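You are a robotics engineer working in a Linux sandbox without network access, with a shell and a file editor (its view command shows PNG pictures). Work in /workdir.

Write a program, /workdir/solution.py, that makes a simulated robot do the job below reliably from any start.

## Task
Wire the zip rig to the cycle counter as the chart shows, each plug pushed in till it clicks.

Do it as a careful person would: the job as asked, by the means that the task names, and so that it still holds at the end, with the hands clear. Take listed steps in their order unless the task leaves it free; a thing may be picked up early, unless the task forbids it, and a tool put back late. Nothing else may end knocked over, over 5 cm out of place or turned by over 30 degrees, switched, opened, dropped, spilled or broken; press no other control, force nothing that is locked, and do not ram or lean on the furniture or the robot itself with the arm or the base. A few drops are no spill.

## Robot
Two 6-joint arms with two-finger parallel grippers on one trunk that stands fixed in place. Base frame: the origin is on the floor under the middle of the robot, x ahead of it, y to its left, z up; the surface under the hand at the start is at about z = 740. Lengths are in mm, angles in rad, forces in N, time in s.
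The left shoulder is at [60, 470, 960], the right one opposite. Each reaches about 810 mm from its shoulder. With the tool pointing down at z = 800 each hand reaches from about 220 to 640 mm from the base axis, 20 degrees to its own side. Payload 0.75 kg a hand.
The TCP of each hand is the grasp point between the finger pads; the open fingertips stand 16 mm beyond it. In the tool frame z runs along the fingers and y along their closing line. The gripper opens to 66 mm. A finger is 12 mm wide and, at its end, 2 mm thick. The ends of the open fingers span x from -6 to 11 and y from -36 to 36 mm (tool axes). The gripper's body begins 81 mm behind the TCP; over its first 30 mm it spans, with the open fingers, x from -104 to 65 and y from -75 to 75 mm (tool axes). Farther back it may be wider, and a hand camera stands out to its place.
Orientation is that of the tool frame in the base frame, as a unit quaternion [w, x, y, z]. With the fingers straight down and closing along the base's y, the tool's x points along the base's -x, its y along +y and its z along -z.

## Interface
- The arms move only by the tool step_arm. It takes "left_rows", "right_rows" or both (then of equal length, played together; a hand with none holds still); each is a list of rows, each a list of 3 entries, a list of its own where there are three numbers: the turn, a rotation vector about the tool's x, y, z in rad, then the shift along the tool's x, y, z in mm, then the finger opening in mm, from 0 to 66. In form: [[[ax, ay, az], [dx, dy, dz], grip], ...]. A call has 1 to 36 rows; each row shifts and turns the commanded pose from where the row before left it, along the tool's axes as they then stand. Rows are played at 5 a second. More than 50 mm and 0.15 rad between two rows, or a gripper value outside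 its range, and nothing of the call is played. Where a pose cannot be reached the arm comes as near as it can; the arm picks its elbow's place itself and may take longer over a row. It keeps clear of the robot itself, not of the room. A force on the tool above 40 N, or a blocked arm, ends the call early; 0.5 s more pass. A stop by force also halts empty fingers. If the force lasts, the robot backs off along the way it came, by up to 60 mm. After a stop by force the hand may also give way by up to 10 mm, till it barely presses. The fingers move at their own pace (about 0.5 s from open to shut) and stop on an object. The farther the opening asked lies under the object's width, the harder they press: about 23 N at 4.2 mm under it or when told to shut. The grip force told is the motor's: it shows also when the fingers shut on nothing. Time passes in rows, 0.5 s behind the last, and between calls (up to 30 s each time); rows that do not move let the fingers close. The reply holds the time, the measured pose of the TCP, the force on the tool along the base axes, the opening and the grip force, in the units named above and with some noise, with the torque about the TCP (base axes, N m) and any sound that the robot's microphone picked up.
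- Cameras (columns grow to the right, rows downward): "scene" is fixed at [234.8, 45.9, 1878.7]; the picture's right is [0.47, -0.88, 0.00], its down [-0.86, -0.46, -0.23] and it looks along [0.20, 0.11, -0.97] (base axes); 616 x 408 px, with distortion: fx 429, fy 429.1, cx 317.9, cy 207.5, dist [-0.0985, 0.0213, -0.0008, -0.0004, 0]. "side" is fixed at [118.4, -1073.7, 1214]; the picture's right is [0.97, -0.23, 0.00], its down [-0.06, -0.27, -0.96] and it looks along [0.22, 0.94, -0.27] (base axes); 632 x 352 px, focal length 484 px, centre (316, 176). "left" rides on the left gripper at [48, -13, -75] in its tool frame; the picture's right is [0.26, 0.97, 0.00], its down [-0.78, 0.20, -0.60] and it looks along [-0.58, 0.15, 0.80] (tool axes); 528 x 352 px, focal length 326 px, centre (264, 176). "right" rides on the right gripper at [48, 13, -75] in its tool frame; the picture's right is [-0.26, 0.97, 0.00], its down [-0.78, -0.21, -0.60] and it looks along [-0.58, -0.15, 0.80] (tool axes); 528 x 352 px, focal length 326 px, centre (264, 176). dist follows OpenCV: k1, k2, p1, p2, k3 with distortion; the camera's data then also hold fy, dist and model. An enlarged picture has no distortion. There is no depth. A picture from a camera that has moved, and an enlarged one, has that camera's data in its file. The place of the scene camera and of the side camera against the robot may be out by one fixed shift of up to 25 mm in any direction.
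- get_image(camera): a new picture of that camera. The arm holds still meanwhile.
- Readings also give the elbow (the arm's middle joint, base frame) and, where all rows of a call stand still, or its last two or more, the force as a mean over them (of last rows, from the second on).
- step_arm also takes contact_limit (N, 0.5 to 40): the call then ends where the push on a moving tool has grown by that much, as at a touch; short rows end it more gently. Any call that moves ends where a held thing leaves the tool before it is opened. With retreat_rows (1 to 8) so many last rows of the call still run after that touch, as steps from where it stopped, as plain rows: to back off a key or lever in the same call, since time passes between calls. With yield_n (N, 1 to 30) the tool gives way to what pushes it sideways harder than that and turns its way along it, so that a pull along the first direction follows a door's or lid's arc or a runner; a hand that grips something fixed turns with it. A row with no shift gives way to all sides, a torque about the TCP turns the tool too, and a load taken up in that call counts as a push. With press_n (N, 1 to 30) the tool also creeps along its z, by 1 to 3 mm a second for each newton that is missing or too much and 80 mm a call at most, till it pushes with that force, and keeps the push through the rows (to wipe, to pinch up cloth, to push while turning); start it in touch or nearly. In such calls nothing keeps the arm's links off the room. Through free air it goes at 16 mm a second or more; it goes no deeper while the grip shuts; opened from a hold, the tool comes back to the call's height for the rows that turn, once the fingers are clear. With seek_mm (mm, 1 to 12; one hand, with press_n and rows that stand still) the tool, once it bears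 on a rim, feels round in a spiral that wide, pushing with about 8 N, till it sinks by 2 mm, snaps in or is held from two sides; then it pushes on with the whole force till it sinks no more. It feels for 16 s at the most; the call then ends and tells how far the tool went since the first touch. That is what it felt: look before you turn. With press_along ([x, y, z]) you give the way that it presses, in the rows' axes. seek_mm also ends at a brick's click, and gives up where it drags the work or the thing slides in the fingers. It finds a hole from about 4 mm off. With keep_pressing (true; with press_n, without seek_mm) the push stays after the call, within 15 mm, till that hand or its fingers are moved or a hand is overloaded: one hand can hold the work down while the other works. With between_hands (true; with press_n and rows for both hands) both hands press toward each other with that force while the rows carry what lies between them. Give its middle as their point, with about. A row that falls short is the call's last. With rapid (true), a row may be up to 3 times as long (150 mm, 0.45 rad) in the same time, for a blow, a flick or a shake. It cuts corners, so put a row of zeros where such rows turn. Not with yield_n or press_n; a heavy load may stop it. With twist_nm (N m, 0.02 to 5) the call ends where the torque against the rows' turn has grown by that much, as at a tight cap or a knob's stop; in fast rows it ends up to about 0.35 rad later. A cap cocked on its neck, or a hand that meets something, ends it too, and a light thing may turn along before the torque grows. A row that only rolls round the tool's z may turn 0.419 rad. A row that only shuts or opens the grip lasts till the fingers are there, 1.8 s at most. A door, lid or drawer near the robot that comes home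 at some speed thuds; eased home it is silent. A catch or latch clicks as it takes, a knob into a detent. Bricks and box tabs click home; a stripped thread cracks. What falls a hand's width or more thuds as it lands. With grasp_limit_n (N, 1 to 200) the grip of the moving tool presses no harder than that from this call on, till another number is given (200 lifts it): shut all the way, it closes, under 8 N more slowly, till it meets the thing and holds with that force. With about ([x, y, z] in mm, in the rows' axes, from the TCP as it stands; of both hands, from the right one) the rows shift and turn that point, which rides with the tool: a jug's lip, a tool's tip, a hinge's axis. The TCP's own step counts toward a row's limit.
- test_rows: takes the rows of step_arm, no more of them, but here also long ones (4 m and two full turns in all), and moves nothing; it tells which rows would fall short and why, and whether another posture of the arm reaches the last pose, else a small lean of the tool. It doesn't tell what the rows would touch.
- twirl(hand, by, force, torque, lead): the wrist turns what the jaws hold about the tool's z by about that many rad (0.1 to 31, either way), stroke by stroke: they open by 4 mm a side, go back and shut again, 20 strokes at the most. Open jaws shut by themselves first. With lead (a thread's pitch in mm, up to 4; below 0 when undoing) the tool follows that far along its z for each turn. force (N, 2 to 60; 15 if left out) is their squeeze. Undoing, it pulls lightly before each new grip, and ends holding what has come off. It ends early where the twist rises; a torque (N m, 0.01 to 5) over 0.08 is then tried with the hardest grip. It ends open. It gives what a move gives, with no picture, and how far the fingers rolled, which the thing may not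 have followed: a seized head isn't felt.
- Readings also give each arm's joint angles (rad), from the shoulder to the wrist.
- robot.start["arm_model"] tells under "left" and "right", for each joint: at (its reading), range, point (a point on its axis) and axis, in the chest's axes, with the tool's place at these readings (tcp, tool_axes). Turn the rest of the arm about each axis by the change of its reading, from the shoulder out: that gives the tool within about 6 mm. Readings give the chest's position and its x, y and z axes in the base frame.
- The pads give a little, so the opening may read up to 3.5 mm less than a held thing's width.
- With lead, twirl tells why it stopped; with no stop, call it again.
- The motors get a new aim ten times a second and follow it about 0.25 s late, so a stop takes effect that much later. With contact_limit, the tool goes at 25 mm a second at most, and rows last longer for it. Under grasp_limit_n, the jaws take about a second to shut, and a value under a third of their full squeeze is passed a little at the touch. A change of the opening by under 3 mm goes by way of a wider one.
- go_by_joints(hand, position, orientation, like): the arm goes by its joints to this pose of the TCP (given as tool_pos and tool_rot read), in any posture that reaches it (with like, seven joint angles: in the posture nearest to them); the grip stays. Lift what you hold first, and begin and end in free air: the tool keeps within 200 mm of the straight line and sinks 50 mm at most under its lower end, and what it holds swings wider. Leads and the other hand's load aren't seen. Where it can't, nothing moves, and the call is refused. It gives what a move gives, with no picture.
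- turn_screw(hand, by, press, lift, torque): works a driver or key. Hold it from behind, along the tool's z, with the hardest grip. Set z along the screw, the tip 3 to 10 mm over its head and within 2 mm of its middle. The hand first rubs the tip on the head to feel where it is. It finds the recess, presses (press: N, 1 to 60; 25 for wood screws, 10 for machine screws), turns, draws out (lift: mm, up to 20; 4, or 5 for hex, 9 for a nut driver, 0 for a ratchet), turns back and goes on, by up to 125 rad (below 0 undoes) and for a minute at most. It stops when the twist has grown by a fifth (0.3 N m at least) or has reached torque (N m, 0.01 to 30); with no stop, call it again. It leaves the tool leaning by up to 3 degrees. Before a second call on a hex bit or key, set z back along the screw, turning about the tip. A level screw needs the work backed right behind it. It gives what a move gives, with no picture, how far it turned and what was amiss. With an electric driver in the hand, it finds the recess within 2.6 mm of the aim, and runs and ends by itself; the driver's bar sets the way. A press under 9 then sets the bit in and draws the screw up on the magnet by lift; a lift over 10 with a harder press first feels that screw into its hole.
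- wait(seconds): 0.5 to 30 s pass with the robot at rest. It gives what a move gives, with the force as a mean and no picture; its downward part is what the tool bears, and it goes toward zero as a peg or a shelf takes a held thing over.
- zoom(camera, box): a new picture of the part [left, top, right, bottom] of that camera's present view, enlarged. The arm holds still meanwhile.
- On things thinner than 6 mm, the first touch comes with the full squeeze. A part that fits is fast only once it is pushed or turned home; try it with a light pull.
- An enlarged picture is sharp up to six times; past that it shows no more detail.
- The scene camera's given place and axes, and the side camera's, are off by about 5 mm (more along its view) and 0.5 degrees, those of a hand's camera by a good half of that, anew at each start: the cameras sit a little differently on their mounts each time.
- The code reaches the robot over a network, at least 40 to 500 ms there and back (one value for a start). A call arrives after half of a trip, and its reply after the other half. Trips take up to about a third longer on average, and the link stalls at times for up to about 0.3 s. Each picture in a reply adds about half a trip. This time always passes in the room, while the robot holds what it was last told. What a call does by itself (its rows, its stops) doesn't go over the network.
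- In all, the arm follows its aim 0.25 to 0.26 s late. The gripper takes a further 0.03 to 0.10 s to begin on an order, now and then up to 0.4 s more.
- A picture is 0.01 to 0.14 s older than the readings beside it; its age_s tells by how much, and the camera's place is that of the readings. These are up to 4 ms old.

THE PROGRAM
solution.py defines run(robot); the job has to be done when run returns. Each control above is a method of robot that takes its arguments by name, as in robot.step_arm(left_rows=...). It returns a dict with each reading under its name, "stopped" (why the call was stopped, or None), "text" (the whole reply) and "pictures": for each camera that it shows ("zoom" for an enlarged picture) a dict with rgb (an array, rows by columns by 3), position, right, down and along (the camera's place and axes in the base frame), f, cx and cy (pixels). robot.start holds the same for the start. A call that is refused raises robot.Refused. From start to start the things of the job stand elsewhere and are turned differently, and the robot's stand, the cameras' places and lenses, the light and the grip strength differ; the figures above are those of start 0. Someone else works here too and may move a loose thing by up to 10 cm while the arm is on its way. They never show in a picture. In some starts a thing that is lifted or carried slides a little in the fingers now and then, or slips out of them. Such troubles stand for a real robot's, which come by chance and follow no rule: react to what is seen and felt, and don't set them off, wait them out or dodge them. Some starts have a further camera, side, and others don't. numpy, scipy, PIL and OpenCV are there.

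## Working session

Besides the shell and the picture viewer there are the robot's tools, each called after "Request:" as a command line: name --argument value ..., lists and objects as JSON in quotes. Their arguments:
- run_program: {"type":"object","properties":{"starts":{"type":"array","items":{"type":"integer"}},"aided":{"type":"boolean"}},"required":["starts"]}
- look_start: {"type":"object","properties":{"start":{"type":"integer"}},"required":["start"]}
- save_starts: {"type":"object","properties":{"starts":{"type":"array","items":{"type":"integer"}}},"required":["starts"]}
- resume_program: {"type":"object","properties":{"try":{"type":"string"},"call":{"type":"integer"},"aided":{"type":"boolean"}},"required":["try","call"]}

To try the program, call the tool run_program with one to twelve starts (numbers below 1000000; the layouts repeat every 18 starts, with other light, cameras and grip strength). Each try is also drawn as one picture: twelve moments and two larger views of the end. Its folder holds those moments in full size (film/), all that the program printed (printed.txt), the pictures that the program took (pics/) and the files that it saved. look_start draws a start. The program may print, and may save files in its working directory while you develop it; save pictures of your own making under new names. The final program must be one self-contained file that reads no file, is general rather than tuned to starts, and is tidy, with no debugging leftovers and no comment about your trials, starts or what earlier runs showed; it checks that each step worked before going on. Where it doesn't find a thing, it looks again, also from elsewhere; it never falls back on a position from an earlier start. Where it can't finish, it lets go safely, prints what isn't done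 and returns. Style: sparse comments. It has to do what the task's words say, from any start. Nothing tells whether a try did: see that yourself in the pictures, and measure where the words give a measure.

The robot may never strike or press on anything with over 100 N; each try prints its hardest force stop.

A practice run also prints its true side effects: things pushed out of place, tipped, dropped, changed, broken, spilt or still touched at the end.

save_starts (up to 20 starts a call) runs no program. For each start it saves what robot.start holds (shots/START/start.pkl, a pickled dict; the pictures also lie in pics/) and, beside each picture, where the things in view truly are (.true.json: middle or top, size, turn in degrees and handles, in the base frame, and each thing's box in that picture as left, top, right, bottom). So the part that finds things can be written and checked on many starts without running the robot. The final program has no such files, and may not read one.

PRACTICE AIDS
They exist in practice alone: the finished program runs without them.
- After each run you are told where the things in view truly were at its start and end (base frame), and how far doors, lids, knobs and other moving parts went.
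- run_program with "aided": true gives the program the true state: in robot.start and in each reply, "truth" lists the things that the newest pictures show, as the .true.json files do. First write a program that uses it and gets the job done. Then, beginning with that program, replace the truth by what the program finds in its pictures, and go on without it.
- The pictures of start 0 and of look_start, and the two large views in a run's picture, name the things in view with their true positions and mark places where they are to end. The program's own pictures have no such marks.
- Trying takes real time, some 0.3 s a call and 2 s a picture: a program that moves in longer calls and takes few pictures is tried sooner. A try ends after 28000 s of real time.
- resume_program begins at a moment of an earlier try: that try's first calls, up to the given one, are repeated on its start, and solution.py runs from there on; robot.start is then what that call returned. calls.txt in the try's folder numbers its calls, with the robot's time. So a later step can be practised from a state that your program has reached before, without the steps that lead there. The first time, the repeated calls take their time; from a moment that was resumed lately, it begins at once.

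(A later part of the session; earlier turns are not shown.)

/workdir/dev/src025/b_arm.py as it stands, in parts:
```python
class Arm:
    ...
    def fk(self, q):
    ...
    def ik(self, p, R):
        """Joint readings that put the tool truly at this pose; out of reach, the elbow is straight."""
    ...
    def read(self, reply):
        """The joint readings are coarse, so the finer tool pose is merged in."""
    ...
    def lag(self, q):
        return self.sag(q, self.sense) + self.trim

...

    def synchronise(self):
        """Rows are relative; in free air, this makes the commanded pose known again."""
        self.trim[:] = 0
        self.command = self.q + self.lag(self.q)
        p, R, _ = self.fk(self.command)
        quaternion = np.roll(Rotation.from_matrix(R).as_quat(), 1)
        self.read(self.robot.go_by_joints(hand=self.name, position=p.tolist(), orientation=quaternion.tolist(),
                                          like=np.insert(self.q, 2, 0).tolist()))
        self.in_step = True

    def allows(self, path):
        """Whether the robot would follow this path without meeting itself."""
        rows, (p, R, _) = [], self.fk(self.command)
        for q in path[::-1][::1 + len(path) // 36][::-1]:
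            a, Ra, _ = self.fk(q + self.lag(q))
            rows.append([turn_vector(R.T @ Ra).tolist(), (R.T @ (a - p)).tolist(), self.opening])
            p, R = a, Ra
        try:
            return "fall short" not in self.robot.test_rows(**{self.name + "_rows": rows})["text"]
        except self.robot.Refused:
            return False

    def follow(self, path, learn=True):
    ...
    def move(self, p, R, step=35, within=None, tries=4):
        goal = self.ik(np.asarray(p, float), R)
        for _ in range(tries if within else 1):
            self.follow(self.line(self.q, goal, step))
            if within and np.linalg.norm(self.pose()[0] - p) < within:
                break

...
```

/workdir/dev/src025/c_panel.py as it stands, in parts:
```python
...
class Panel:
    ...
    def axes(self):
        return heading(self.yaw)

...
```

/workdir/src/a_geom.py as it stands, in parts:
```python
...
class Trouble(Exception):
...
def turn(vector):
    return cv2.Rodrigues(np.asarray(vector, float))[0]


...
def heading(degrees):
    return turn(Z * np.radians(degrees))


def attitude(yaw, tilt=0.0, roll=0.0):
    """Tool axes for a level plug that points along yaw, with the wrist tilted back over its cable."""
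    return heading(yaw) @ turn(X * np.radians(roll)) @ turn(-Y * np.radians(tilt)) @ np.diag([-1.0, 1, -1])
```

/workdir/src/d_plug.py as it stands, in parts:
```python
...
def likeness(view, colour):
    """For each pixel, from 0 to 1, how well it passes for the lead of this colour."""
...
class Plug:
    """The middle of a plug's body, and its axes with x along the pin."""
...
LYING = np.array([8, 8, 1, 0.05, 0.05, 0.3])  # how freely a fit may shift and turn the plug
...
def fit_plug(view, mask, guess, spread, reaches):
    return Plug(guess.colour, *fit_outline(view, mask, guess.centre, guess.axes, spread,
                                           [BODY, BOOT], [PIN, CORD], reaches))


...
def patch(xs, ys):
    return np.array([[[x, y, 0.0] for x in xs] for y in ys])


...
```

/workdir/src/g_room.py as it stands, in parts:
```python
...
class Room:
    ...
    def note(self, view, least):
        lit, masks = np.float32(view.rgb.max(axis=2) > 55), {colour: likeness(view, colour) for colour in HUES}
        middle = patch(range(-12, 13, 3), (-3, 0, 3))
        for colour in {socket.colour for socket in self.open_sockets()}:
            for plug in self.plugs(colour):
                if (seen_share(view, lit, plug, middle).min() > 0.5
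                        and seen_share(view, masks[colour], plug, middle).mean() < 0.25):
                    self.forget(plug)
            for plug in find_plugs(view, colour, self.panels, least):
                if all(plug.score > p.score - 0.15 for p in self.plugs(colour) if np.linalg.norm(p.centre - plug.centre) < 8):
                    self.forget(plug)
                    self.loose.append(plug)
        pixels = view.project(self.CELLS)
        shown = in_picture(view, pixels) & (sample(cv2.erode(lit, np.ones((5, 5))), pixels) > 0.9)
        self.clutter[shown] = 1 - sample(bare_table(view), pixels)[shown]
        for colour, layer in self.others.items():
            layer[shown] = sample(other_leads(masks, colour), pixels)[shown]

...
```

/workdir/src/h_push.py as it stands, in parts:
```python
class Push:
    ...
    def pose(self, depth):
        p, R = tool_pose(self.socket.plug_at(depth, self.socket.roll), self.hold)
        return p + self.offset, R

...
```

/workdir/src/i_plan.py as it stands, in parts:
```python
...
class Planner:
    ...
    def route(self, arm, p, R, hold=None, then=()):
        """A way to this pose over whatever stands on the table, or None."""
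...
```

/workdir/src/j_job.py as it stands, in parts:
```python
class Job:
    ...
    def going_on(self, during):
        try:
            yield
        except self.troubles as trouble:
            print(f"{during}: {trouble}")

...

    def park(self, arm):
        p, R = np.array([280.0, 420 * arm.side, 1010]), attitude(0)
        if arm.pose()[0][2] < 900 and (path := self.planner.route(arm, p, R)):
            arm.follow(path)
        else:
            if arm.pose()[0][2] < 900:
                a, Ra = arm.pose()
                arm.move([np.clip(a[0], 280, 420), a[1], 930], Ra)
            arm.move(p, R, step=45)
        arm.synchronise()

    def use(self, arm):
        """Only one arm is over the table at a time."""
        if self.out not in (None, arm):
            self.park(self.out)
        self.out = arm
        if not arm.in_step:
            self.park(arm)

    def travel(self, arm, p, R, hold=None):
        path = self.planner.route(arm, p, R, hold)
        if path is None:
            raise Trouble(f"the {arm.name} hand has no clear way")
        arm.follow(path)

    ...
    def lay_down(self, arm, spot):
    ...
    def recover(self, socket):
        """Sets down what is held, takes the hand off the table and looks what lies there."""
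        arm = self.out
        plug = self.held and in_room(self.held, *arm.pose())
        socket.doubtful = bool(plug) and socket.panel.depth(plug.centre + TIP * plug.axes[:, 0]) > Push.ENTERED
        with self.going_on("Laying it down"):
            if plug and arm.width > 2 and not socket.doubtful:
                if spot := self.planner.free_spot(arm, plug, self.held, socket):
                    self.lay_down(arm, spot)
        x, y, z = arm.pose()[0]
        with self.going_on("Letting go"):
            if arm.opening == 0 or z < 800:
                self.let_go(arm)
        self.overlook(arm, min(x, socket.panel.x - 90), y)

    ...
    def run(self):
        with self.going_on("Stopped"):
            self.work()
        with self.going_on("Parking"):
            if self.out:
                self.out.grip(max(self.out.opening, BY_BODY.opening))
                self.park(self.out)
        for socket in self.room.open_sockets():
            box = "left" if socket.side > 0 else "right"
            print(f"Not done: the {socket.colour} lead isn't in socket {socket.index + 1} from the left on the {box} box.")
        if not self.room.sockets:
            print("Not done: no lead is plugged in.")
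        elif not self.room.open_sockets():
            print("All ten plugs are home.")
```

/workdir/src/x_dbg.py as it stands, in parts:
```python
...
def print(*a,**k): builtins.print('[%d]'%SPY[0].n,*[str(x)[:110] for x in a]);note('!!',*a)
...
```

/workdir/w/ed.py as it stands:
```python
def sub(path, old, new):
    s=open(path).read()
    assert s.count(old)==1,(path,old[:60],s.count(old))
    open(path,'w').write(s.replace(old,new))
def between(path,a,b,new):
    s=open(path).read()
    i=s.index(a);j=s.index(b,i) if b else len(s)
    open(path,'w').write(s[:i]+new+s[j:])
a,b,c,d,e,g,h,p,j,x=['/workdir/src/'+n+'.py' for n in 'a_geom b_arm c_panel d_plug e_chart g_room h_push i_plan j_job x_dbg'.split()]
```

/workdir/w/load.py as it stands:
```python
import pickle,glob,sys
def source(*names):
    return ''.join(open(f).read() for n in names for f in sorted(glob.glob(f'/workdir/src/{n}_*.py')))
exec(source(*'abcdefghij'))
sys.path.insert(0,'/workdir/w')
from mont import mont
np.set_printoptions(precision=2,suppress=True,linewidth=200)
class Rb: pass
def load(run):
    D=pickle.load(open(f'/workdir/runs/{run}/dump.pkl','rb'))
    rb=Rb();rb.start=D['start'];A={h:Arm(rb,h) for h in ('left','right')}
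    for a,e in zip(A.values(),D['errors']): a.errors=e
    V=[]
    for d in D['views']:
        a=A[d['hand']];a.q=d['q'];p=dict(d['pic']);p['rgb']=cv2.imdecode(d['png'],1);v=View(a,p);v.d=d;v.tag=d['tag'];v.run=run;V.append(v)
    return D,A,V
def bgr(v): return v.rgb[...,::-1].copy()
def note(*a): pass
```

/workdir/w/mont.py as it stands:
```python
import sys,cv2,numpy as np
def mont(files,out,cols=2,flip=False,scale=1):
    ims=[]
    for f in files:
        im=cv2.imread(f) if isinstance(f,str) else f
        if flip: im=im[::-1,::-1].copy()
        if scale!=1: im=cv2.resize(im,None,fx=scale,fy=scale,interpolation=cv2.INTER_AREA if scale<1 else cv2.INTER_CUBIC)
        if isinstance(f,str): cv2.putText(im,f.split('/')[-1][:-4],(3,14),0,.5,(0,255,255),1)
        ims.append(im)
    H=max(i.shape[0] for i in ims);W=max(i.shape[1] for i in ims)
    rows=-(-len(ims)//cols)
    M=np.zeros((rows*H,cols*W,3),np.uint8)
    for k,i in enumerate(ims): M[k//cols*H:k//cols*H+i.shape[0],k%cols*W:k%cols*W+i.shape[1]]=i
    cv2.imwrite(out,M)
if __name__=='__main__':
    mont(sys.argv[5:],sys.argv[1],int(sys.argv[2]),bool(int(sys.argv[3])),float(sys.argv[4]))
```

```bash
cd /workdir; cat dev/src025/h_push.py; cat dev/e14.py | head -90; cat w/ps2.py; python3 w/ps.py '025*' '026*' | head -2
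```

```text
class Push:
    """Guides a held plug along a socket's axis. The arm is soft, so the command leads by what the push bends it."""

    STAND_OFF = -24.0
    MOST = 20.0

    def __init__(self, arm, hold, socket, offset):
        self.arm, self.hold, self.socket, self.offset = arm, hold, socket, offset

    def pose(self, depth):
        p, R = tool_pose(self.socket.plug_at(depth, self.socket.roll), self.hold)
        return p + self.offset, R

    @property
    def depth(self):
        return self.socket.depth(in_room(self.hold, *self.arm.pose()))

    def step(self, depth, force, rows=2):
        arm = self.arm
        q = arm.ik(*self.pose(depth))
        command = q + arm.lag(q) + arm.give(q, self.socket.mouth, force * self.socket.axis)
        arm.play(np.linspace(arm.command, command, rows + 1)[1:])
        p, R = self.pose(self.depth)  # DBG
        note("  aim %.1f f %.0f -> %.1f" % (depth, force, self.depth), "off", arm.pose()[0] - p, np.degrees(turn_vector(arm.pose()[1] @ R.T)), "F", arm.force, "w", arm.width)  # DBG

    def line_up(self):
        self.arm.move(*self.pose(-12), step=5, within=0.7, tries=2)
        self.arm.move(*self.pose(-3), step=3, within=0.5, tries=3)
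        note("  ready", self.arm.pose()[0] - self.pose(-3)[0], self.arm.force, self.arm.q)  # DBG

    def drive(self):
        """Pushes a little harder whenever the plug sticks. Tells whether it clicked."""
        arm, clicks, force = self.arm, self.arm.clicks, 0.0
        arm.sense = np.sign(arm.ik(*self.pose(20)) - arm.ik(*self.pose(10)))
        try:
            self.step(max(5, self.depth), 0, 4)
            for _ in range(28):
                before = self.depth
                arm.trim += 0.5 * (arm.ik(*self.pose(before)) - arm.q)
                self.step(before + (3 if before < 28 else 2), force)
                gain, hard = self.depth - before, force >= self.MOST or np.linalg.norm(arm.force) > 34
                on_rim = force >= 12 and self.depth < 3
                if arm.clicks > clicks or on_rim or self.depth > PIN_LENGTH + 6 or hard and gain < 0.3:
                    break
                if gain < (2 if before < 28 else 1) and not hard:
                    force += 2
            if arm.clicks > clicks:
                self.step(max(PIN_LENGTH, self.depth), force)
            arm.sense[:] = 0
            self.step(self.depth, 0, 4)
        except Trouble as trouble:
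            print(f"{self.socket.colour} plug: {trouble}")
            arm.sense[:] = 0
        return arm.clicks > clicks

    def withdraw(self):
        self.arm.move(*self.pose(self.STAND_OFF), step=5)
RNG=np.random.default_rng(1)
def drive2(self,var,goal=21.5):
    arm, clicks, force = self.arm, self.arm.clicks, 0.0
    arm.sense = np.sign(arm.ik(*self.pose(20)) - arm.ik(*self.pose(10)))
    trim,inside,F,rim,n,stop,offs=arm.trim.copy(),False,0,0,0,0,[]
    try:
        self.step(5,0,4)
        for _ in range(28):
            before=self.depth
            rim+=before<3
            if before>5 and not inside:
                inside=True
                if var!='A': arm.trim[:],force=trim,min(force,2)
            lat=arm.pose()[0]-self.pose(before)[0]
            if inside: offs.append(lat[1:].copy())
            if inside and var=='C': self.offset=self.offset+0.7*lat
            if not(inside and var=='D'): arm.trim+=0.5*(arm.ik(*self.pose(before))-arm.q)
            self.step(before+3,force);n+=1
            F=max(F,np.linalg.norm(arm.force))
            gain,hard=self.depth-before,force>=self.MOST or np.linalg.norm(arm.force)>34
            if arm.clicks>clicks or force>=12 and self.depth<3 or self.depth>goal or hard and gain<.3: break
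            if gain<2 and not hard: force+=2
        d=self.depth
        arm.sense[:]=0
        self.step(self.depth,0,4)
    except Trouble as t:
        stop=1;d=self.depth;arm.sense[:]=0
    return dict(var=var,rim=int(rim),n=n,F=round(float(F),1),f=force,d=round(float(d),1),stop=stop,click=arm.clicks-clicks)
def withdraw2(self):
    arm,force,F,n=self.arm,0.0,0,0
    arm.sense=np.sign(arm.ik(*self.pose(10))-arm.ik(*self.pose(20)))
    for _ in range(24):
        before=self.depth
        if before<5: break
        self.step(before-3,-force);n+=1;F=max(F,np.linalg.norm(arm.force))
        gain=before-self.depth
        if gain<2 and force<self.MOST: force+=2
        if gain>3.5: force=max(0,force-4)
    note('EXPW',n,round(float(F),1),force)
    arm.move(*self.pose(self.STAND_OFF),step=5)
Push.withdraw=withdraw2
DONE=set()
_plug_in=Job.plug_in
def plug_in(self,arm,socket):
    if arm.name not in DONE:
        DONE.add(arm.name)
        self.held=squared(self.held);self.stand_off(arm,socket)
        for k in range(8):
            a=k*np.pi/4;e=np.array([0,np.cos(a),np.sin(a)])*RNG.uniform(1,2.2)
            for var in 'ABCD':
                self.held,offset=self.see_hold(arm,self.held,socket)
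                push=Push(arm,self.held,socket,offset+e);push.line_up()
                r=drive2(push,var)
                note('EXP',arm.name,np.round(e[1:],1).tolist(),r)
                try: push.withdraw()
                except Trouble as t:
                    note('EXP withdraw',t)
                    if arm.width<3: raise
                    push.withdraw()
                if not arm.in_step:
                    self.park(arm);self.stand_off(arm,socket)
    _plug_in(self,arm,socket)
    if len(DONE)==2: self.room.sockets[:]=[]
Job.plug_in=plug_in
import sys
sys.argv=['x']+(sys.argv[1:] or ['024*','025*','026*'])
src=open('w/ps.py').read().split("if __name__")[0];exec(src)
np.set_printoptions(precision=1,suppress=True,linewidth=200)
for arm in ('left','right'):
    R=[r for r in rows if r['arm']==arm and (r['S'][:,2]>12).any()]
    A=np.concatenate([r['S'][:-2] for r in R])
    print(arm,'depth bins: -Fx median / p90, f median, off y med/sd, off z med/sd, n')
    for lo in range(0,32,3):
        k=(A[:,2]>=lo)&(A[:,2]<lo+3)
        if k.sum(): print('  ',lo,np.percentile(-A[k,9],[50,90]),np.median(A[k,1]),'Fy',np.percentile(A[k,10],[10,50,90]),'Fz',np.percentile(A[k,11],[10,50,90]),'y',np.median(A[k,4]).round(1),A[k,4].std().round(1),'z',np.median(A[k,5]).round(1),A[k,5].std().round(1),k.sum())
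    T=[]
    for r in R:
        S=r['S'][:-1];k=(S[:,2]>6)&(S[:,2]<16)
        if k.any(): T.append([*S[k,4:6].mean(0),r['Fmax'],r['fmax'],r['rim'],r['y'],(-S[:,9]).max()])
    T=np.array(T);o=np.hypot(T[:,0],T[:,1])
    for lo,hi in ((0,.7),(.7,1.2),(1.2,1.8),(1.8,2.5),(2.5,9)):
        k=(o>=lo)&(o<hi);print('  |off|',lo,k.sum(),'Fmax',T[k,2].mean().round(1),'Fx',T[k,6].mean().round(1),'fmax',T[k,3].mean().round(1),'rim',T[k,4].mean().round(1))
    print('  mean off',T[:,:2].mean(0),'sd',T[:,:2].std(0))
    F=np.array([r['S'][0] for r in R]);print('  first step off',F[:,4:6].mean(0),F[:,4:6].std(0),'depth',np.percentile(F[:,2],[10,30,50,70,90]))
    k=np.array([r['rim']==0 for r in R]);print('  first step (free) off',F[k,4:6].mean(0),F[k,4:6].std(0),' (rim)',F[~k,4:6].mean(0),F[~k,4:6].std(0))
left 112 fmax [ 0  0  1  9 16 27 17 17 13  7  5] Fmax [21. 26. 33. 36.] rim [69 14 16  5  4  2  1  0  0  1] stops 2 nosnap 3
right 68 fmax [ 0  0  0 10 24 17 11  4  1  0  1] Fmax [24. 29. 35. 40.] rim [38  8 14  3  2  1  1  0  0  1] stops 4 nosnap 3
```

```bash
cd /workdir; awk -F'[][]' '$2>=105 && $2<=200' runs/029_start113/log.txt | cut -c1-170; cat runs/029_start113/printed.txt
```

```text
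[109] grip left 0 [22.  0.] True 1.56 clutter 0.0 False
[110] pre 1.0 [442.9 366.4 748.3] [0.4 0.6 1.5] 0.82
[112] gap 195.06
[113] down [ 0.3 -0.6 -0.9] [ 1.7 -2.7  3.6]
[114] width 12.9
[115] roll 0 1.3 1
[118] covered 0.0
[118] hold 0.99 [ 0.4 -0.9  0.2] [ 0.2 -0.5  1.4] ring [0.  0.  0.1]
[123]   ready [-0.1  0.   0.4] [-7.7  6.   2.3] [ 0.8  0.7  1.6 -0.4  0.7  1. ]
[124]   aim 5.0 f 0 -> 4.6 off [ 0.  -0.5 -0.4] [-0.1  0.  -0.3] F [-9.3  7.8  2.7] w 12.9
[125]   aim 7.6 f 0 -> 7.3 off [ 0.  -0.2  0. ] [-0.2 -0.  -0.3] F [-9.5  7.6  2.3] w 12.9
[126]   aim 10.3 f 2 -> 10.4 off [ 0.  -0.3 -0.1] [-0.   0.1 -0.5] F [-12.6   7.6   3.4] w 12.9
[127]   aim 13.4 f 2 -> 11.5 off [ 0.  -0.3 -0.1] [ 0.1  0.1 -0.5] F [-15.2   7.8   4.1] w 12.9
[128]   aim 14.5 f 4 -> 14.7 off [-0.  -0.  -0.2] [ 0.1 -0.1 -0.8] F [-14.4   7.9   4.4] w 12.9
[129]   aim 17.7 f 4 -> 16.6 off [ 0.  -0.2 -0.2] [ 0.2 -0.  -0.8] F [-16.9   9.    6.2] w 12.9
[130]   aim 19.6 f 6 -> 17.5 off [ 0.  -0.2 -0.5] [ 0.5 -0.  -0.9] F [-23.   10.4   7.4] w 12.9
[131]   aim 20.5 f 8 -> 18.0 off [ 0.  -0.1 -0.6] [ 0.7 -0.1 -1.1] F [-22.9   8.5   7.7] w 12.9
[132]   aim 21.0 f 10 -> 18.3 off [-0.  -0.1 -0.5] [ 0.9 -0.2 -1.3] F [-29.4  10.4   9.4] w 12.9
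[133]   aim 21.3 f 12 -> 18.7 off [-0.1 -0.2 -0.7] [ 1.2 -0.4 -1.4] F [-32.4  11.5   8.8] w 12.9
[134]   aim 21.7 f 12 -> 19.2 off [-0.1 -0.1 -0.9] [ 1.3 -0.5 -1.5] F [-28.1   7.2   9.5] w 12.9
[135]   aim 22.2 f 14 -> 19.5 off [-0.1 -0.2 -1.1] [ 1.5 -0.7 -1.8] F [-28.2   4.5   9.6] w 12.9
[136]   aim 22.5 f 16 -> 19.6 off [-0.1 -0.2 -1.1] [ 1.7 -0.8 -2.2] F [-33.1   7.2   9. ] w 12.9
[137]   aim 19.6 f 0 -> 19.2 off [ 0.  -0.9 -0.1] [ 0.3  0.1 -0.5] F [-0.9  0.6 -1.7] w 12.9
[138]   aim 19.2 f 0 -> 19.3 off [ 0. -1. -0.] [ 0.   0.1 -0.2] F [-8.8  7.   2.2] w 12.9
[139]   aim 22.3 f 2 -> 19.5 off [ 0.1 -0.9  0. ] [ 0.3  0.5 -0.5] F [-16.7   8.5   7. ] w 12.9
[140]   aim 22.5 f 4 -> 19.7 off [ 0.1 -0.9 -0.1] [ 0.4  0.4 -0.5] F [-20.9  10.7   8.9] w 12.9
[141]   aim 22.7 f 6 -> 20.7 off [ 0.  -1.  -0.4] [ 0.6  0.1 -0.9] F [-14.    2.6   7.2] w 12.9
[142]   aim 23.7 f 8 -> 21.3 off [ 0.  -0.4 -0.3] [ 0.8 -0.  -1.1] F [-26.1  11.7   7. ] w 12.9
[143]   aim 24.3 f 10 -> 22.0 off [-0.  -0.7 -0.6] [ 1.  -0.2 -1.4] F [-29.   10.9   7.8] w 12.9
[144]   aim 25.0 f 12 -> 23.5 off [-0.1 -0.5 -0.7] [ 1.1 -0.5 -1.4] F [-24.6   4.9   7.8] w 12.9
[145]   aim 26.5 f 14 -> 24.4 off [-0.1 -0.7 -0.8] [ 1.2 -0.7 -1.6] F [-32.    8.    8.5] w 12.9
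[146]   aim 27.4 f 14 -> 24.6 off [-0.1 -0.6 -0.9] [ 1.2 -0.8 -1.6] F [-33.5   9.1   9.6] w 12.9
[147]   aim 24.6 f 0 -> 24.5 off [-0.  -1.  -0.2] [ 0.2 -0.1 -0.5] F [ 1.  -1.9  1.4] w 12.9
[148]   aim 21.5 f -0 -> 24.3 off [-0.  -0.8 -0.1] [-0.4 -0.2 -0.1] F [11.4 -9.7 -5.6] w 12.9
[149]   aim 21.3 f -2 -> 24.2 off [-0.  -0.6  0.1] [-0.8 -0.  -0.1] F [ 9.7 -3.1 -8.2] w 12.9
[150]   aim 21.2 f -4 -> 24.1 off [-0.  -0.6  0.2] [-0.9 -0.   0.2] F [16.3 -7.5 -5.9] w 12.9
[151]   aim 21.1 f -6 -> 23.1 off [ 0.1 -0.4  0.4] [-1.1  0.3  0.7] F [13.7 -3.  -6.4] w 12.8
[152]   aim 20.1 f -8 -> 21.1 off [ 0.1 -0.9  0.9] [-1.5  0.8  1.3] F [18.  -5.7 -5.5] w 12.8
[153]   aim 18.1 f -10 -> 12.1 off [ 0.3 -1.4  1.3] [-1.6  1.7  1.9] F [11.8 -1.1 -1.3] w 12.8
[154]   aim 9.1 f -8 -> 4.4 off [ 0.3 -1.6  0.9] [-1.2  1.8  1.6] F [11.5 -3.4 -0.4] w 12.9
[156] covered 0.0
[156] hold 1.0 [-0.6  0.2  1. ] [ 1.1  1.  -0.1] ring [ 0.  -0.   0.2]
[161]   ready [ 1.6 -0.3  0.4] [ 2.4 -2.1  2.5] [ 0.8  0.7  1.6 -0.4  0.6  1. ]
[162]   aim 5.0 f 0 -> 0.3 off [ 0.1 -0.4 -2. ] [0.4 0.5 0. ] F [-13.1  10.2   4.7] w 12.8
[163]   aim 3.3 f 0 -> 0.6 off [ 0.1 -0.7 -1.9] [0.2 0.3 0.2] F [-0.9 -2.4  3.6] w 12.8
[164]   aim 3.6 f 2 -> 0.7 off [ 0.  -0.6 -2.1] [ 0.4  0.2 -0.2] F [-2.7 -3.3  2.5] w 12.8
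[165]   aim 3.7 f 4 -> 1.0 off [-0.  -0.4 -2.7] [ 0.5 -0.1 -0.6] F [-2.8 -5.6  1.8] w 12.9
[166]   aim 4.0 f 6 -> 1.5 off [-0.  -0.1 -2.4] [ 0.7 -0.3 -1. ] F [-5.1 -5.1  2. ] w 12.8
[167]   aim 4.5 f 8 -> 6.9 off [-0.2  1.  -1. ] [ 0.1 -1.  -1.4] F [-5.1 -3.1 -4.1] w 12.8
[168]   aim 9.9 f 2 -> 8.3 off [-0.   0.5 -0.6] [ 0.4 -0.2 -0.7] F [-13.1   8.8   3.8] w 12.8
[169]   aim 11.3 f 4 -> 9.4 off [ 0.   0.6 -0.6] [ 0.6 -0.1 -0.9] F [-11.    3.8   4.3] w 12.8
[170]   aim 12.4 f 6 -> 10.6 off [-0.   0.6 -0.7] [ 0.8 -0.3 -1.2] F [-17.2   7.4   6.4] w 12.8
[171]   aim 13.6 f 8 -> 11.3 off [-0.   0.6 -0.8] [ 1.1 -0.3 -1.4] F [-23.8   9.8   5.9] w 12.8
[172]   aim 14.3 f 10 -> 13.1 off [-0.1  0.9 -0.8] [ 1.3 -0.7 -1.8] F [-23.    8.    5.2] w 12.8
[173]   aim 16.1 f 12 -> 14.8 off [-0.1  1.  -1. ] [ 1.7 -0.9 -2.2] F [-25.9   8.6   6.8] w 12.8
[174]   aim 17.8 f 14 -> 15.9 off [-0.2  1.  -1.1] [ 1.8 -1.1 -2.2] F [-30.5  10.4   5.9] w 12.8
[175]   aim 18.9 f 16 -> 16.7 off [-0.2  0.4 -1.2] [ 1.8 -1.1 -2.3] F [-34.8   9.7   9.5] w 12.8
[176]   >> stopped in row 2 (left hand): the force on the tool passed its limit at 40 N (the readings are from after the stop); the commanded pose is now the measured one
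[176] !! orange plug: stopped in row 2 (left hand): the force on the tool passed its limit at 40 N (the readings are from after the stop); the commanded pose is now the m
[177]   aim 16.5 f 0 -> 16.2 off [ 0.  -0.2 -0.2] [ 0.3 -0.  -0.6] F [-5.   4.8 -1.1] w 12.9
[178]   aim 19.2 f 2 -> 16.2 off [ 0.1 -0.3  0.1] [ 0.1  0.3 -0.4] F [-7.7  3.2 -2.1] w 12.8
[179]   aim 19.2 f 4 -> 16.2 off [ 0.1 -0.3  0.1] [ 0.2  0.2 -0.5] F [-15.2   7.7  -1.2] w 12.8
[180]   aim 19.2 f 6 -> 16.4 off [ 0.  -0.2 -0. ] [ 0.4  0.1 -0.7] F [-20.2   8.9   0.8] w 12.8
[181]   aim 19.4 f 8 -> 17.0 off [-0.  -0.1  0.2] [ 0.8 -0.2 -0.9] F [-16.1   2.7   1.4] w 12.9
[182]   aim 20.0 f 10 -> 17.2 off [-0.  -0.   0.2] [ 0.9 -0.3 -1.2] F [-26.    8.9   0.2] w 12.9
[183]   aim 20.2 f 12 -> 18.3 off [-0.1  0.2  0.6] [ 1.1 -0.5 -1.6] F [-21.8   3.3   0.3] w 12.9
[184]   aim 21.3 f 14 -> 18.7 off [-0.1  0.2  0.6] [ 1.3 -0.7 -1.8] F [-31.   10.1   0.7] w 12.9
[185]   aim 21.7 f 16 -> 19.4 off [-0.1  0.3  0.7] [ 1.5 -0.8 -2.1] F [-32.8   8.4   1.5] w 12.9
[186]   aim 22.4 f 16 -> 22.7 off [-0.2 -0.1  1.3] [ 1.5 -1.2 -2.2] F [-32.7   9.6  -0.6] w 12.9
[187]   aim 25.7 f 16 -> 24.7 off [-0.2 -0.1  1. ] [ 1.6 -1.3 -2.3] F [-34.1  10.6  -0.2] w 12.9
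[188]   aim 27.7 f 16 -> 25.6 off [-0.2 -0.1  1.3] [ 1.7 -1.3 -2.5] F [-35.6  11.3   0.1] w 12.9
[189]   aim 28.6 f 16 -> 27.5 off [-0.2 -0.1  1.3] [ 1.7 -1.3 -2.5] F [-35.7  11.3   0.6] w 12.9
[190]   >> heard: snap
[190]   aim 30.5 f 16 -> 29.2 off [-0.2 -0.2  1.1] [ 1.6 -1.4 -2.5] F [-36.5  11.2   1.4] w 12.9
[191]   aim 30.5 f 16 -> 29.4 off [-0.2 -0.3  1.1] [ 1.6 -1.3 -2.4] F [-35.4   9.6   1.6] w 13.0
[192]   aim 29.4 f 0 -> 29.4 off [-0.1 -0.7  2. ] [ 0.  -0.4 -0.6] F [ 4.5 -5.1 -5.3] w 12.9
[195] == 3 orange [ 498.8 -276.9  746.8] -88 [ 524.8 -119.5  780. ]
[176] orange plug: stopped in row 2 (left hand): the force on the tool passed its limit at 40 N (the readings are fr
[279] white plug: stopped in row 2 (right hand): the force on the tool passed its limit at 40 N (the readings are fr
[550] red plug: stopped in row 2 (left hand): the force on the tool passed its limit at 40 N (the readings are from 
[656] yellow plug: it doesn't click in
[720] All ten plugs are home.
[720] seated [True, True, True, True, True, True, True, True, True, True] cpu 26.088597202
```

```bash
cd /workdir; cp -r src dev/src029; cat > w/e1.py <<'E'
exec(open('/workdir/w/ed.py').read())
between(b,'    def synchronise(self):','    def allows(','''    def swing(self, p, R):
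        """Goes by the joints through free air. Rows are relative, and this makes the commanded pose known again."""
        goal = self.ik(p, R)
        self.sense = np.where(abs(goal - self.q) > 0.02, np.sign(goal - self.q), self.sense)
        self.trim[:] = 0
        command = goal + self.lag(goal)
        p, R, _ = self.fk(command)
        quaternion = np.roll(Rotation.from_matrix(R).as_quat(), 1)
        self.in_step = False
        reply = self.robot.go_by_joints(hand=self.name, position=p.tolist(), orientation=quaternion.tolist(),
                                        like=np.insert(goal, 2, 0).tolist())
        self.read(reply)
        note("swing", self.name, self.q - goal, reply["stopped"], reply["time_s"])  # DBG
        if reply["stopped"]:
            self.command = self.q.copy()
            raise Trouble(reply["stopped"])
        self.command, self.in_step = command, True

''')
between(j,'    def park(self, arm):','    def travel(','''    def park(self, arm):
        p, R = np.array([280.0, 420 * arm.side, 1010]), attitude(0)
        for _ in range(3):
            with self.going_on("Parking"):
                a, Ra = arm.pose()
                if a[2] < 900 and (path := self.planner.route(arm, p, R)):
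                    arm.follow(path)
                elif a[2] < 900:
                    arm.move([np.clip(a[0], 280, 420), a[1], 930], Ra)
                return arm.swing(p, R)
        raise Trouble(f"the {arm.name} hand doesn't get back to its side")

    def use(self, arm):
        """Only one arm is over the table at a time."""
        if self.out not in (None, arm):
            self.park(self.out)
        self.out = arm
        if not arm.in_step:
            self.park(arm)

''')
sub(j,'''        with self.going_on("Parking"):
            if self.out:''','''        with self.going_on("At the end"):
            if self.out:''')
sub(g,"middle = patch(range(-12, 13, 3), (-3, 0, 3))","middle = patch(range(-12, 13, 3), (-5, 0, 5))")
sub(g,"middle).mean() < 0.25):","middle).mean() < 0.45):")
sub(j,'''            self.lay_down(arm, spot)
        else:
            self.plug_in''','''            self.lay_down(arm, spot)
            socket.failures = [None] * len(socket.failures)
        else:
            self.plug_in''')
E
python3 w/e1.py; grep -n "synchronise" src/*; cat > w/s4.py <<'E'
exec(open('/workdir/w/load.py').read())
# flat and on-edge fits on the pre-grasp pictures
for f in sorted(glob.glob('/workdir/runs/029*/dump.pkl'))+sorted(glob.glob('/workdir/runs/026*/dump.pkl')):
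    run=f.split('/')[3];D,A,V=load(run)
    for v in V:
        if v.tag!='grasp': continue
        plug=Plug(**v.d['loc']['plug']);m=likeness(v,plug.colour)
        fs=[fit_plug(v,m,Plug(plug.colour,plug.centre+dz*Z,heading(plug.yaw)@turn(X*r)),LYING*[1,1,2,s,2,1],(8,6,4,2,1,.6)) for r,dz,s in ((0,0,2),(0,0,5),(.79,2.5,5))]
        t=min([t for t in v.d['truth'] if t[0]==plug.colour],key=lambda t:np.linalg.norm(t[1]-plug.centre),default=None)
        if fs[0].score<.85 or fs[2].score>fs[0].score-.05:
            print(run,v.d['n'],plug.colour,['%.2f r%.0f z%.1f'%(f.score,np.degrees(np.arctan2(f.axes[2,1],f.axes[2,2])),f.centre[2]) for f in fs],t and (t[1][2],t[3]),fs[2].centre-fs[0].centre)
E
python3 w/s4.py
```

```text
029_start100 193 white ['0.62 r-5 z748.0', '0.63 r-6 z747.7', '0.62 r83 z748.5'] (np.float64(747.0), 90) [0.21 0.84 0.52]
029_start100 505 yellow ['1.00 r-1 z745.7', '1.00 r-2 z745.6', '0.99 r31 z746.5'] (np.float64(747.0), 90) [-0.09 -0.06  0.77]
029_start100 523 yellow ['1.00 r0 z747.4', '1.00 r-0 z747.2', '1.00 r89 z747.3'] (np.float64(747.0), 90) [ 0.05  0.08 -0.04]
029_start102 110 orange ['1.00 r-2 z746.5', '1.00 r-2 z746.4', '1.00 r87 z746.7'] (np.float64(747.0), 90) [ 0.01 -0.49  0.25]
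029_start102 189 green ['0.92 r0 z747.1', '0.92 r0 z747.0', '0.88 r76 z747.2'] (np.float64(747.0), 90) [-0.34 -0.89  0.08]
029_start102 268 white ['0.34 r-3 z746.7', '0.34 r-6 z747.4', '0.26 r24 z752.5'] (np.float64(747.0), 90) [ 2.1  -4.45  5.82]
029_start102 280 white ['0.46 r1 z747.8', '0.33 r-41 z752.5', '0.46 r44 z754.4'] (np.float64(747.0), 90) [2.69 1.46 6.63]
029_start102 378 red ['0.85 r-1 z746.0', '0.86 r-2 z745.8', '0.84 r12 z748.2'] (np.float64(747.0), 90) [-0.57 -1.13  2.21]
029_start102 398 red ['0.69 r-11 z747.9', '0.68 r-17 z747.3', '0.67 r70 z748.0'] (np.float64(749.0), 90) [ 0.39 -0.05  0.08]
029_start102 437 yellow ['0.96 r-1 z746.4', '0.96 r-1 z746.4', '0.96 r89 z746.6'] (np.float64(747.0), 90) [ 0.01 -0.25  0.23]
029_start102 479 green ['0.98 r0 z745.7', '0.99 r0 z745.8', '0.94 r75 z745.2'] (np.float64(747.0), 90) [ 0.1   0.33 -0.55]
029_start102 497 green ['0.80 r-18 z748.4', '1.00 r-39 z748.2', '1.00 r46 z749.6'] (np.float64(750.0), 88) [-0.69 -0.78  1.2 ]
029_start102 513 green ['0.83 r-21 z749.3', '0.96 r-38 z748.0', '0.96 r48 z748.8'] (np.float64(750.0), 89) [ 0.25  0.71 -0.45]
029_start102 525 green ['0.76 r-14 z748.2', '0.99 r-39 z748.7', '1.00 r48 z749.8'] (np.float64(750.0), 89) [-1.19 -1.59  1.52]
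029_start102 577 green ['0.94 r-22 z749.6', '0.99 r-33 z747.6', '1.00 r51 z748.4'] (np.float64(750.0), 89) [ 0.21  0.85 -1.16]
029_start102 598 green ['1.00 r-22 z749.0', '1.00 r-27 z748.1', '1.00 r61 z748.5'] (np.float64(750.0), 86) [ 0.3   0.28 -0.51]
029_start102 619 green ['1.00 r-11 z748.2', '1.00 r-13 z747.5', '1.00 r77 z748.6'] (np.float64(749.0), 80) [-0.12 -0.19  0.38]
029_start102 675 green ['1.00 r-18 z748.6', '1.00 r-21 z747.7', '1.00 r69 z748.5'] (np.float64(750.0), 84) [ 0.1   0.12 -0.09]
029_start102 696 green ['0.99 r-22 z749.8', '1.00 r-28 z748.5', '1.00 r61 z748.8'] (np.float64(750.0), 87) [ 0.61  0.35 -1.  ]
029_start102 717 green ['1.00 r-13 z748.3', '1.00 r-15 z747.7', '1.00 r75 z748.7'] (np.float64(749.0), 80) [-0.08 -0.17  0.39]
029_start102 740 yellow ['1.00 r0 z747.9', '1.00 r0 z747.8', '1.00 r87 z747.7'] (np.float64(747.0), 90) [-0.07 -0.14 -0.19]
029_start103 144 orange ['1.00 r1 z746.1', '1.00 r2 z746.1', '0.97 r84 z745.2'] (np.float64(747.0), 90) [-0.77 -0.53 -0.93]
029_start103 271 white ['0.66 r-0 z747.0', '0.67 r1 z747.0', '0.54 r33 z748.9'] (np.float64(747.0), 90) [ 0.01 -0.4   1.87]
029_start103 333 white ['0.82 r1 z747.8', '0.81 r1 z747.6', '0.84 r3 z747.5'] (np.float64(747.0), 90) [-0.04 -0.28 -0.29]
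029_start103 372 yellow ['0.65 r0 z748.3', '0.65 r1 z748.3', '0.60 r57 z746.9'] (np.float64(747.0), 90) [-1.62 -2.85 -1.43]
029_start103 413 yellow ['1.00 r-2 z746.4', '1.00 r-2 z746.4', '1.00 r88 z746.4'] (np.float64(747.0), 90) [-0.   -0.02 -0.05]
029_start109 215 red ['1.00 r-1 z745.6', '1.00 r-1 z745.7', '0.97 r13 z747.9'] (np.float64(747.0), 90) [-0.39 -2.37  2.36]
029_start109 257 yellow ['0.70 r5 z748.0', '0.67 r-0 z748.2', '0.69 r6 z749.6'] (np.float64(747.0), 90) [ 1.27 -0.91  1.6 ]
029_start109 280 white ['0.78 r2 z747.0', '0.76 r3 z746.6', '0.77 r5 z746.0'] (np.float64(747.0), 90) [-0.09 -1.8  -1.03]
029_start109 355 yellow ['0.71 r-1 z747.8', '0.73 r-3 z747.7', '0.63 r58 z746.2'] (np.float64(747.0), 90) [-1.48 -3.08 -1.59]
029_start109 438 red ['0.90 r0 z746.4', '0.90 r0 z746.4', '0.85 r76 z745.9'] (np.float64(747.0), 90) [-0.66 -1.12 -0.46]
029_start111 107 orange ['1.00 r-1 z748.1', '1.00 r-1 z748.0', '0.97 r81 z746.4'] (np.float64(747.0), 90) [ 0.17  1.47 -1.68]
029_start111 188 red ['0.88 r-2 z745.9', '0.90 r-4 z745.6', '0.88 r85 z745.2'] (np.float64(747.0), 90) [ 0.11 -0.88 -0.7 ]
029_start111 271 yellow ['0.68 r-0 z747.3', '0.69 r-0 z747.2', '0.67 r87 z748.0'] (np.float64(747.0), 90) [0.28 0.24 0.75]
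029_start111 289 yellow ['0.87 r-0 z746.9', '0.85 r-0 z746.9', '0.85 r1 z746.7'] (np.float64(747.0), 90) [-0.   -0.11 -0.13]
029_start111 360 white ['0.68 r2 z745.6', '0.68 r2 z745.5', '0.71 r3 z745.2'] (np.float64(747.0), 90) [ 0.04 -0.65 -0.38]
029_start111 398 white ['0.59 r7 z745.0', '0.60 r4 z746.7', '0.46 r27 z747.3'] (np.float64(747.0), 90) [-0.31 -1.84  2.3 ]
029_start113 251 white ['0.71 r2 z747.1', '0.73 r2 z747.0', '0.69 r69 z745.7'] (np.float64(747.0), 90) [-1.23 -2.59 -1.4 ]
029_start113 293 yellow ['0.70 r-4 z748.4', '0.58 r-30 z746.8', '0.70 r86 z748.6'] (np.float64(747.0), 90) [0.17 0.07 0.15]
029_start113 311 red ['0.86 r-0 z746.2', '0.84 r-0 z746.3', '0.82 r74 z744.9'] (np.float64(747.0), 90) [-0.69 -2.49 -1.28]
029_start113 390 yellow ['0.84 r1 z747.2', '0.85 r2 z747.2', '0.85 r2 z747.2'] (np.float64(747.0), 90) [ 0.01 -0.05 -0.02]
029_start113 564 yellow ['0.75 r1 z746.8', '0.77 r-1 z748.2', '0.79 r3 z749.1'] (np.float64(747.0), 90) [ 0.39 -2.25  2.25]
029_start113 674 yellow ['1.00 r-2 z748.9', '1.00 r-2 z748.8', '1.00 r83 z747.4'] (np.float64(747.0), 88) [ 1.49  0.8  -1.47]
029_start116 113 green ['1.00 r2 z747.0', '1.00 r2 z747.0', '0.98 r73 z747.5'] (np.float64(747.0), 90) [ 0.31 -0.36  0.41]
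029_start116 212 red ['0.88 r1 z746.3', '0.88 r1 z746.3', '0.87 r74 z746.7'] (np.float64(747.0), 90) [-0.49  0.06  0.32]
029_start116 296 white ['0.78 r1 z746.9', '0.78 r2 z746.8', '0.75 r72 z746.1'] (np.float64(747.0), 90) [-0.14 -1.69 -0.8 ]
029_start116 357 green ['0.88 r0 z745.9', '0.88 r0 z746.0', '0.86 r76 z747.1'] (np.float64(747.0), 90) [-0.36  0.19  1.15]
029_start116 481 yellow ['0.79 r0 z747.2', '0.80 r0 z747.2', '0.81 r4 z748.2'] (np.float64(747.0), 90) [ 0.11 -0.9   1.02]
029_start118 229 white ['0.66 r-3 z747.5', '0.70 r-5 z746.9', '0.69 r82 z746.5'] (np.float64(747.0), 90) [-0.5  -1.65 -0.99]
029_start118 290 green ['1.00 r-1 z745.6', '0.99 r-1 z745.6', '1.00 r89 z745.5'] (np.float64(747.0), 89) [-0.05 -0.11 -0.09]
029_start118 328 red ['1.00 r-1 z745.7', '1.00 r-2 z745.6', '0.95 r10 z746.5'] (np.float64(747.0), 90) [-0.31 -0.95  0.87]
029_start118 551 yellow ['0.99 r-1 z745.4', '0.99 r-1 z745.3', '0.99 r1 z746.1'] (np.float64(747.0), 90) [ 0.17 -0.17  0.68]
029_start122 106 orange ['1.00 r-0 z749.7', '1.00 r-0 z749.7', '0.99 r79 z746.0'] (np.float64(747.0), 90) [ 0.3   2.82 -3.73]
029_start122 228 orange ['0.94 r-1 z745.5', '0.94 r-1 z745.6', '0.91 r76 z744.5'] (np.float64(747.0), 90) [-1.09 -1.58 -0.97]
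029_start122 308 white ['0.91 r1 z747.4', '0.91 r1 z747.3', '0.94 r79 z747.6'] (np.float64(747.0), 90) [-0.38 -0.27  0.2 ]
029_start122 328 white ['0.72 r2 z747.2', '0.72 r2 z747.1', '0.73 r6 z745.8'] (np.float64(747.0), 90) [ 0.65 -2.16 -1.5 ]
029_start122 376 yellow ['0.63 r-3 z745.3', '0.64 r-0 z746.8', '0.75 r70 z740.7'] (np.float64(747.0), 90) [-3.59 -9.28 -4.59]
029_start122 459 yellow ['1.00 r1 z748.0', '1.00 r1 z747.9', '0.96 r6 z746.4'] (np.float64(747.0), 90) [-0.91  1.96 -1.51]
029_start122 499 red ['0.95 r-2 z746.7', '0.95 r-3 z746.4', '0.97 r10 z747.6'] (np.float64(747.0), 90) [-0.55 -0.66  0.87]
029_start125 199 orange ['1.00 r-2 z746.9', '1.00 r-2 z746.9', '1.00 r88 z747.1'] (np.float64(747.0), 90) [ 0.03 -0.1   0.13]
029_start125 246 orange ['1.00 r-2 z747.5', '1.00 r-3 z747.2', '1.00 r85 z747.0'] (np.float64(747.0), 90) [ 0.44 -0.37 -0.49]
029_start125 327 white ['0.70 r-3 z746.8', '0.66 r-5 z746.2', '0.68 r85 z747.2'] (np.float64(747.0), 90) [-0.2   0.4   0.39]
029_start125 371 red ['0.80 r3 z744.8', '0.78 r3 z745.3', '0.63 r14 z747.3'] (np.float64(747.0), 90) [-0.47  2.72  2.51]
029_start125 412 yellow ['0.64 r-3 z747.5', '0.64 r-0 z747.4', '0.62 r75 z750.2'] (np.float64(747.0), 90) [1.23 2.13 2.68]
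029_start125 437 yellow ['0.69 r-0 z747.8', '0.72 r16 z745.1', '0.64 r25 z749.8'] (np.float64(747.0), 90) [-0.78 -0.39  2.04]
029_start125 541 yellow ['0.79 r-2 z746.6', '0.79 r-2 z746.4', '0.72 r24 z747.8'] (np.float64(747.0), 90) [ 0.41 -0.53  1.25]
029_start132 106 green ['0.99 r2 z747.0', '0.99 r3 z746.8', '0.94 r86 z747.5'] (np.float64(747.0), 90) [ 0.22 -0.47  0.48]
029_start132 302 orange ['1.00 r0 z746.1', '1.00 r0 z746.1', '1.00 r2 z745.2'] (np.float64(747.0), 90) [-0.28 -0.78 -0.9 ]
029_start132 341 white ['0.84 r1 z747.9', '0.85 r1 z747.9', '0.79 r67 z745.6'] (np.float64(747.0), 90) [-0.29 -3.89 -2.36]
029_start132 381 red ['1.00 r1 z746.2', '1.00 r1 z746.4', '0.99 r88 z745.6'] (np.float64(747.0), 90) [ 0.42 -0.65 -0.52]
029_start132 468 yellow ['1.00 r-0 z747.3', '1.00 r-0 z747.2', '0.96 r85 z746.0'] (np.float64(747.0), 90) [ 0.43 -1.54 -1.25]
026_start0 103 orange ['1.00 r-2 z746.0', '1.00 r-2 z746.0', '0.99 r87 z746.0'] (np.float64(747.0), 90) [-0.   -0.04  0.01]
026_start10 266 white ['0.75 r1 z747.6', '0.78 r1 z747.7', '0.64 r21 z745.8'] (np.float64(747.0), 90) [-0.07 -3.82 -1.78]
026_start10 415 green ['0.84 r-0 z747.9', '0.83 r-1 z747.9', '0.75 r65 z745.4'] (np.float64(747.0), 87) [-4.15 -5.54 -2.52]
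026_start10 448 yellow ['0.25 r2 z747.0', '0.20 r3 z747.3', '0.22 r37 z745.1'] (np.float64(747.0), 90) [ 7.12 -3.13 -1.87]
026_start10 460 yellow ['0.64 r11 z743.2', '0.77 r0 z745.8', '0.77 r4 z747.2'] (np.float64(747.0), 90) [ 2.37 -5.13  4.04]
026_start10 503 green ['0.94 r3 z747.2', '0.93 r3 z747.0', '0.93 r80 z747.9'] (np.float64(747.0), 87) [-0.13  0.53  0.73]
026_start10 558 red ['0.80 r-0 z747.2', '0.82 r-1 z747.0', '0.79 r66 z744.1'] (np.float64(747.0), 90) [-1.33 -6.58 -3.11]
026_start10 597 green ['0.94 r2 z747.5', '0.94 r2 z747.5', '0.98 r80 z748.6'] (np.float64(747.0), 90) [-0.17  0.49  1.08]
026_start10 617 green ['0.78 r-1 z746.2', '0.80 r-0 z746.4', '0.71 r68 z743.9'] (np.float64(747.0), 90) [-4.03 -2.95 -2.32]
026_start12 110 orange ['1.00 r-2 z746.4', '1.00 r-2 z746.4', '1.00 r88 z746.6'] (np.float64(747.0), 90) [ 0.03 -0.3   0.19]
026_start12 186 green ['0.95 r-0 z745.9', '0.94 r-0 z745.8', '0.90 r79 z747.5'] (np.float64(747.0), 90) [-0.32  0.96  1.61]
026_start12 453 yellow ['1.00 r-1 z746.6', '1.00 r-1 z746.6', '1.00 r89 z747.0'] (np.float64(747.0), 90) [ 0.02 -0.46  0.41]
026_start17 249 red ['0.89 r-1 z745.5', '0.89 r-1 z745.6', '0.86 r13 z747.0'] (np.float64(747.0), 90) [-0.43 -0.89  1.5 ]
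026_start17 298 white ['0.11 r1 z746.2', '0.15 r-1 z746.7', '0.10 r42 z743.6'] (np.float64(747.0), 90) [-2.5  -1.76 -2.62]
026_start17 449 white ['0.67 r3 z746.3', '0.68 r4 z745.7', '0.70 r9 z744.1'] (np.float64(747.0), 90) [ 1.05 -3.38 -2.17]
026_start17 494 yellow ['0.84 r1 z745.3', '0.84 r2 z745.3', '0.82 r75 z744.2'] (np.float64(747.0), 90) [-0.68 -1.09 -1.16]
026_start17 532 yellow ['0.66 r-1 z747.1', '0.66 r-2 z747.0', '0.66 r5 z748.2'] (np.float64(747.0), 90) [ 0.2  -0.59  1.12]
026_start17 548 yellow ['0.65 r1 z745.7', '0.65 r1 z745.7', '0.69 r4 z746.7'] (np.float64(747.0), 90) [ 0.12 -0.27  1.07]
026_start17 566 yellow ['0.93 r1 z746.1', '0.84 r9 z745.9', '0.93 r3 z747.1'] (np.float64(747.0), 90) [-0.16 -0.89  1.01]
026_start17 722 white ['0.33 r-0 z747.2', '0.36 r6 z747.5', '0.34 r28 z747.9'] (np.float64(780.0), 90) [ 0.01 -1.38  0.7 ]
026_start17 735 white ['0.12 r-2 z746.7', '0.36 r-16 z746.7', '0.16 r68 z746.6'] (np.float64(780.0), 90) [10.38 -2.85 -0.14]
026_start17 781 white ['0.24 r-1 z746.7', '0.21 r17 z746.9', '0.28 r32 z746.8'] (np.float64(780.0), 90) [0.8  3.54 0.04]
026_start17 797 white ['0.00 r0 z747.0', '0.00 r0 z747.0', '0.19 r48 z754.2'] (np.float64(780.0), 90) [-4.02 -5.57  7.21]
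026_start2 103 green ['0.94 r1 z746.4', '0.93 r2 z746.4', '0.92 r84 z747.6'] (np.float64(747.0), 90) [ 0.3  -0.83  1.18]
026_start2 188 white ['0.92 r-2 z748.1', '0.92 r-2 z748.2', '0.90 r86 z747.3'] (np.float64(747.0), 90) [-0.03  0.68 -0.78]
026_start2 227 red ['0.98 r-2 z746.6', '0.98 r-2 z746.5', '0.95 r9 z747.5'] (np.float64(747.0), 90) [-0.3  -0.85  0.88]
026_start2 312 red ['0.85 r1 z744.2', '0.85 r2 z744.4', '0.73 r16 z747.1'] (np.float64(747.0), 90) [-0.26  1.89  2.89]
026_start2 393 white ['0.65 r-4 z746.7', '0.65 r-5 z746.4', '0.61 r12 z748.4'] (np.float64(747.0), 90) [0.48 1.49 1.7 ]
026_start2 433 yellow ['0.66 r0 z747.1', '0.81 r25 z746.5', '0.63 r27 z749.6'] (np.float64(747.0), 90) [-0.31 -0.64  2.5 ]
026_start2 453 yellow ['1.00 r-2 z747.4', '1.00 r-2 z747.2', '0.95 r13 z748.6'] (np.float64(747.0), 90) [-0.56 -0.88  1.24]
026_start2 497 yellow ['1.00 r-4 z745.5', '1.00 r-4 z745.4', '1.00 r-0 z746.3'] (np.float64(747.0), 90) [0.16 0.99 0.83]
026_start7 145 green ['0.85 r-1 z745.5', '0.85 r-0 z745.5', '0.74 r15 z747.6'] (np.float64(747.0), 90) [ 0.24 -2.25  2.11]
026_start7 227 orange ['0.96 r0 z746.8', '0.96 r0 z746.9', '0.96 r1 z746.7'] (np.float64(747.0), 90) [-0.01 -0.06 -0.03]
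026_start7 264 green ['0.97 r-1 z745.5', '0.96 r-1 z745.5', '0.95 r1 z744.8'] (np.float64(747.0), 90) [ 0.35 -0.55 -0.74]
026_start7 298 white ['0.82 r1 z747.4', '0.81 r1 z747.3', '0.71 r68 z746.7'] (np.float64(747.0), 90) [ 0.38 -1.79 -0.63]
026_start7 375 yellow ['0.72 r1 z747.2', '0.69 r8 z747.5', '0.58 r34 z749.1'] (np.float64(747.0), 90) [-0.25  0.39  1.88]
026_start7 436 yellow ['0.63 r-1 z746.8', '0.63 r-8 z746.1', '0.78 r71 z740.0'] (np.float64(747.0), 90) [ -3.07 -12.72  -6.78]
026_start7 534 red ['1.00 r-1 z746.4', '1.00 r-1 z746.4', '1.00 r9 z746.8'] (np.float64(747.0), 90) [0.36 0.11 0.37]
026_start7 554 red ['0.81 r1 z746.0', '0.81 r1 z746.1', '0.82 r2 z745.8'] (np.float64(747.0), 90) [ 0.02 -0.34 -0.28]
```

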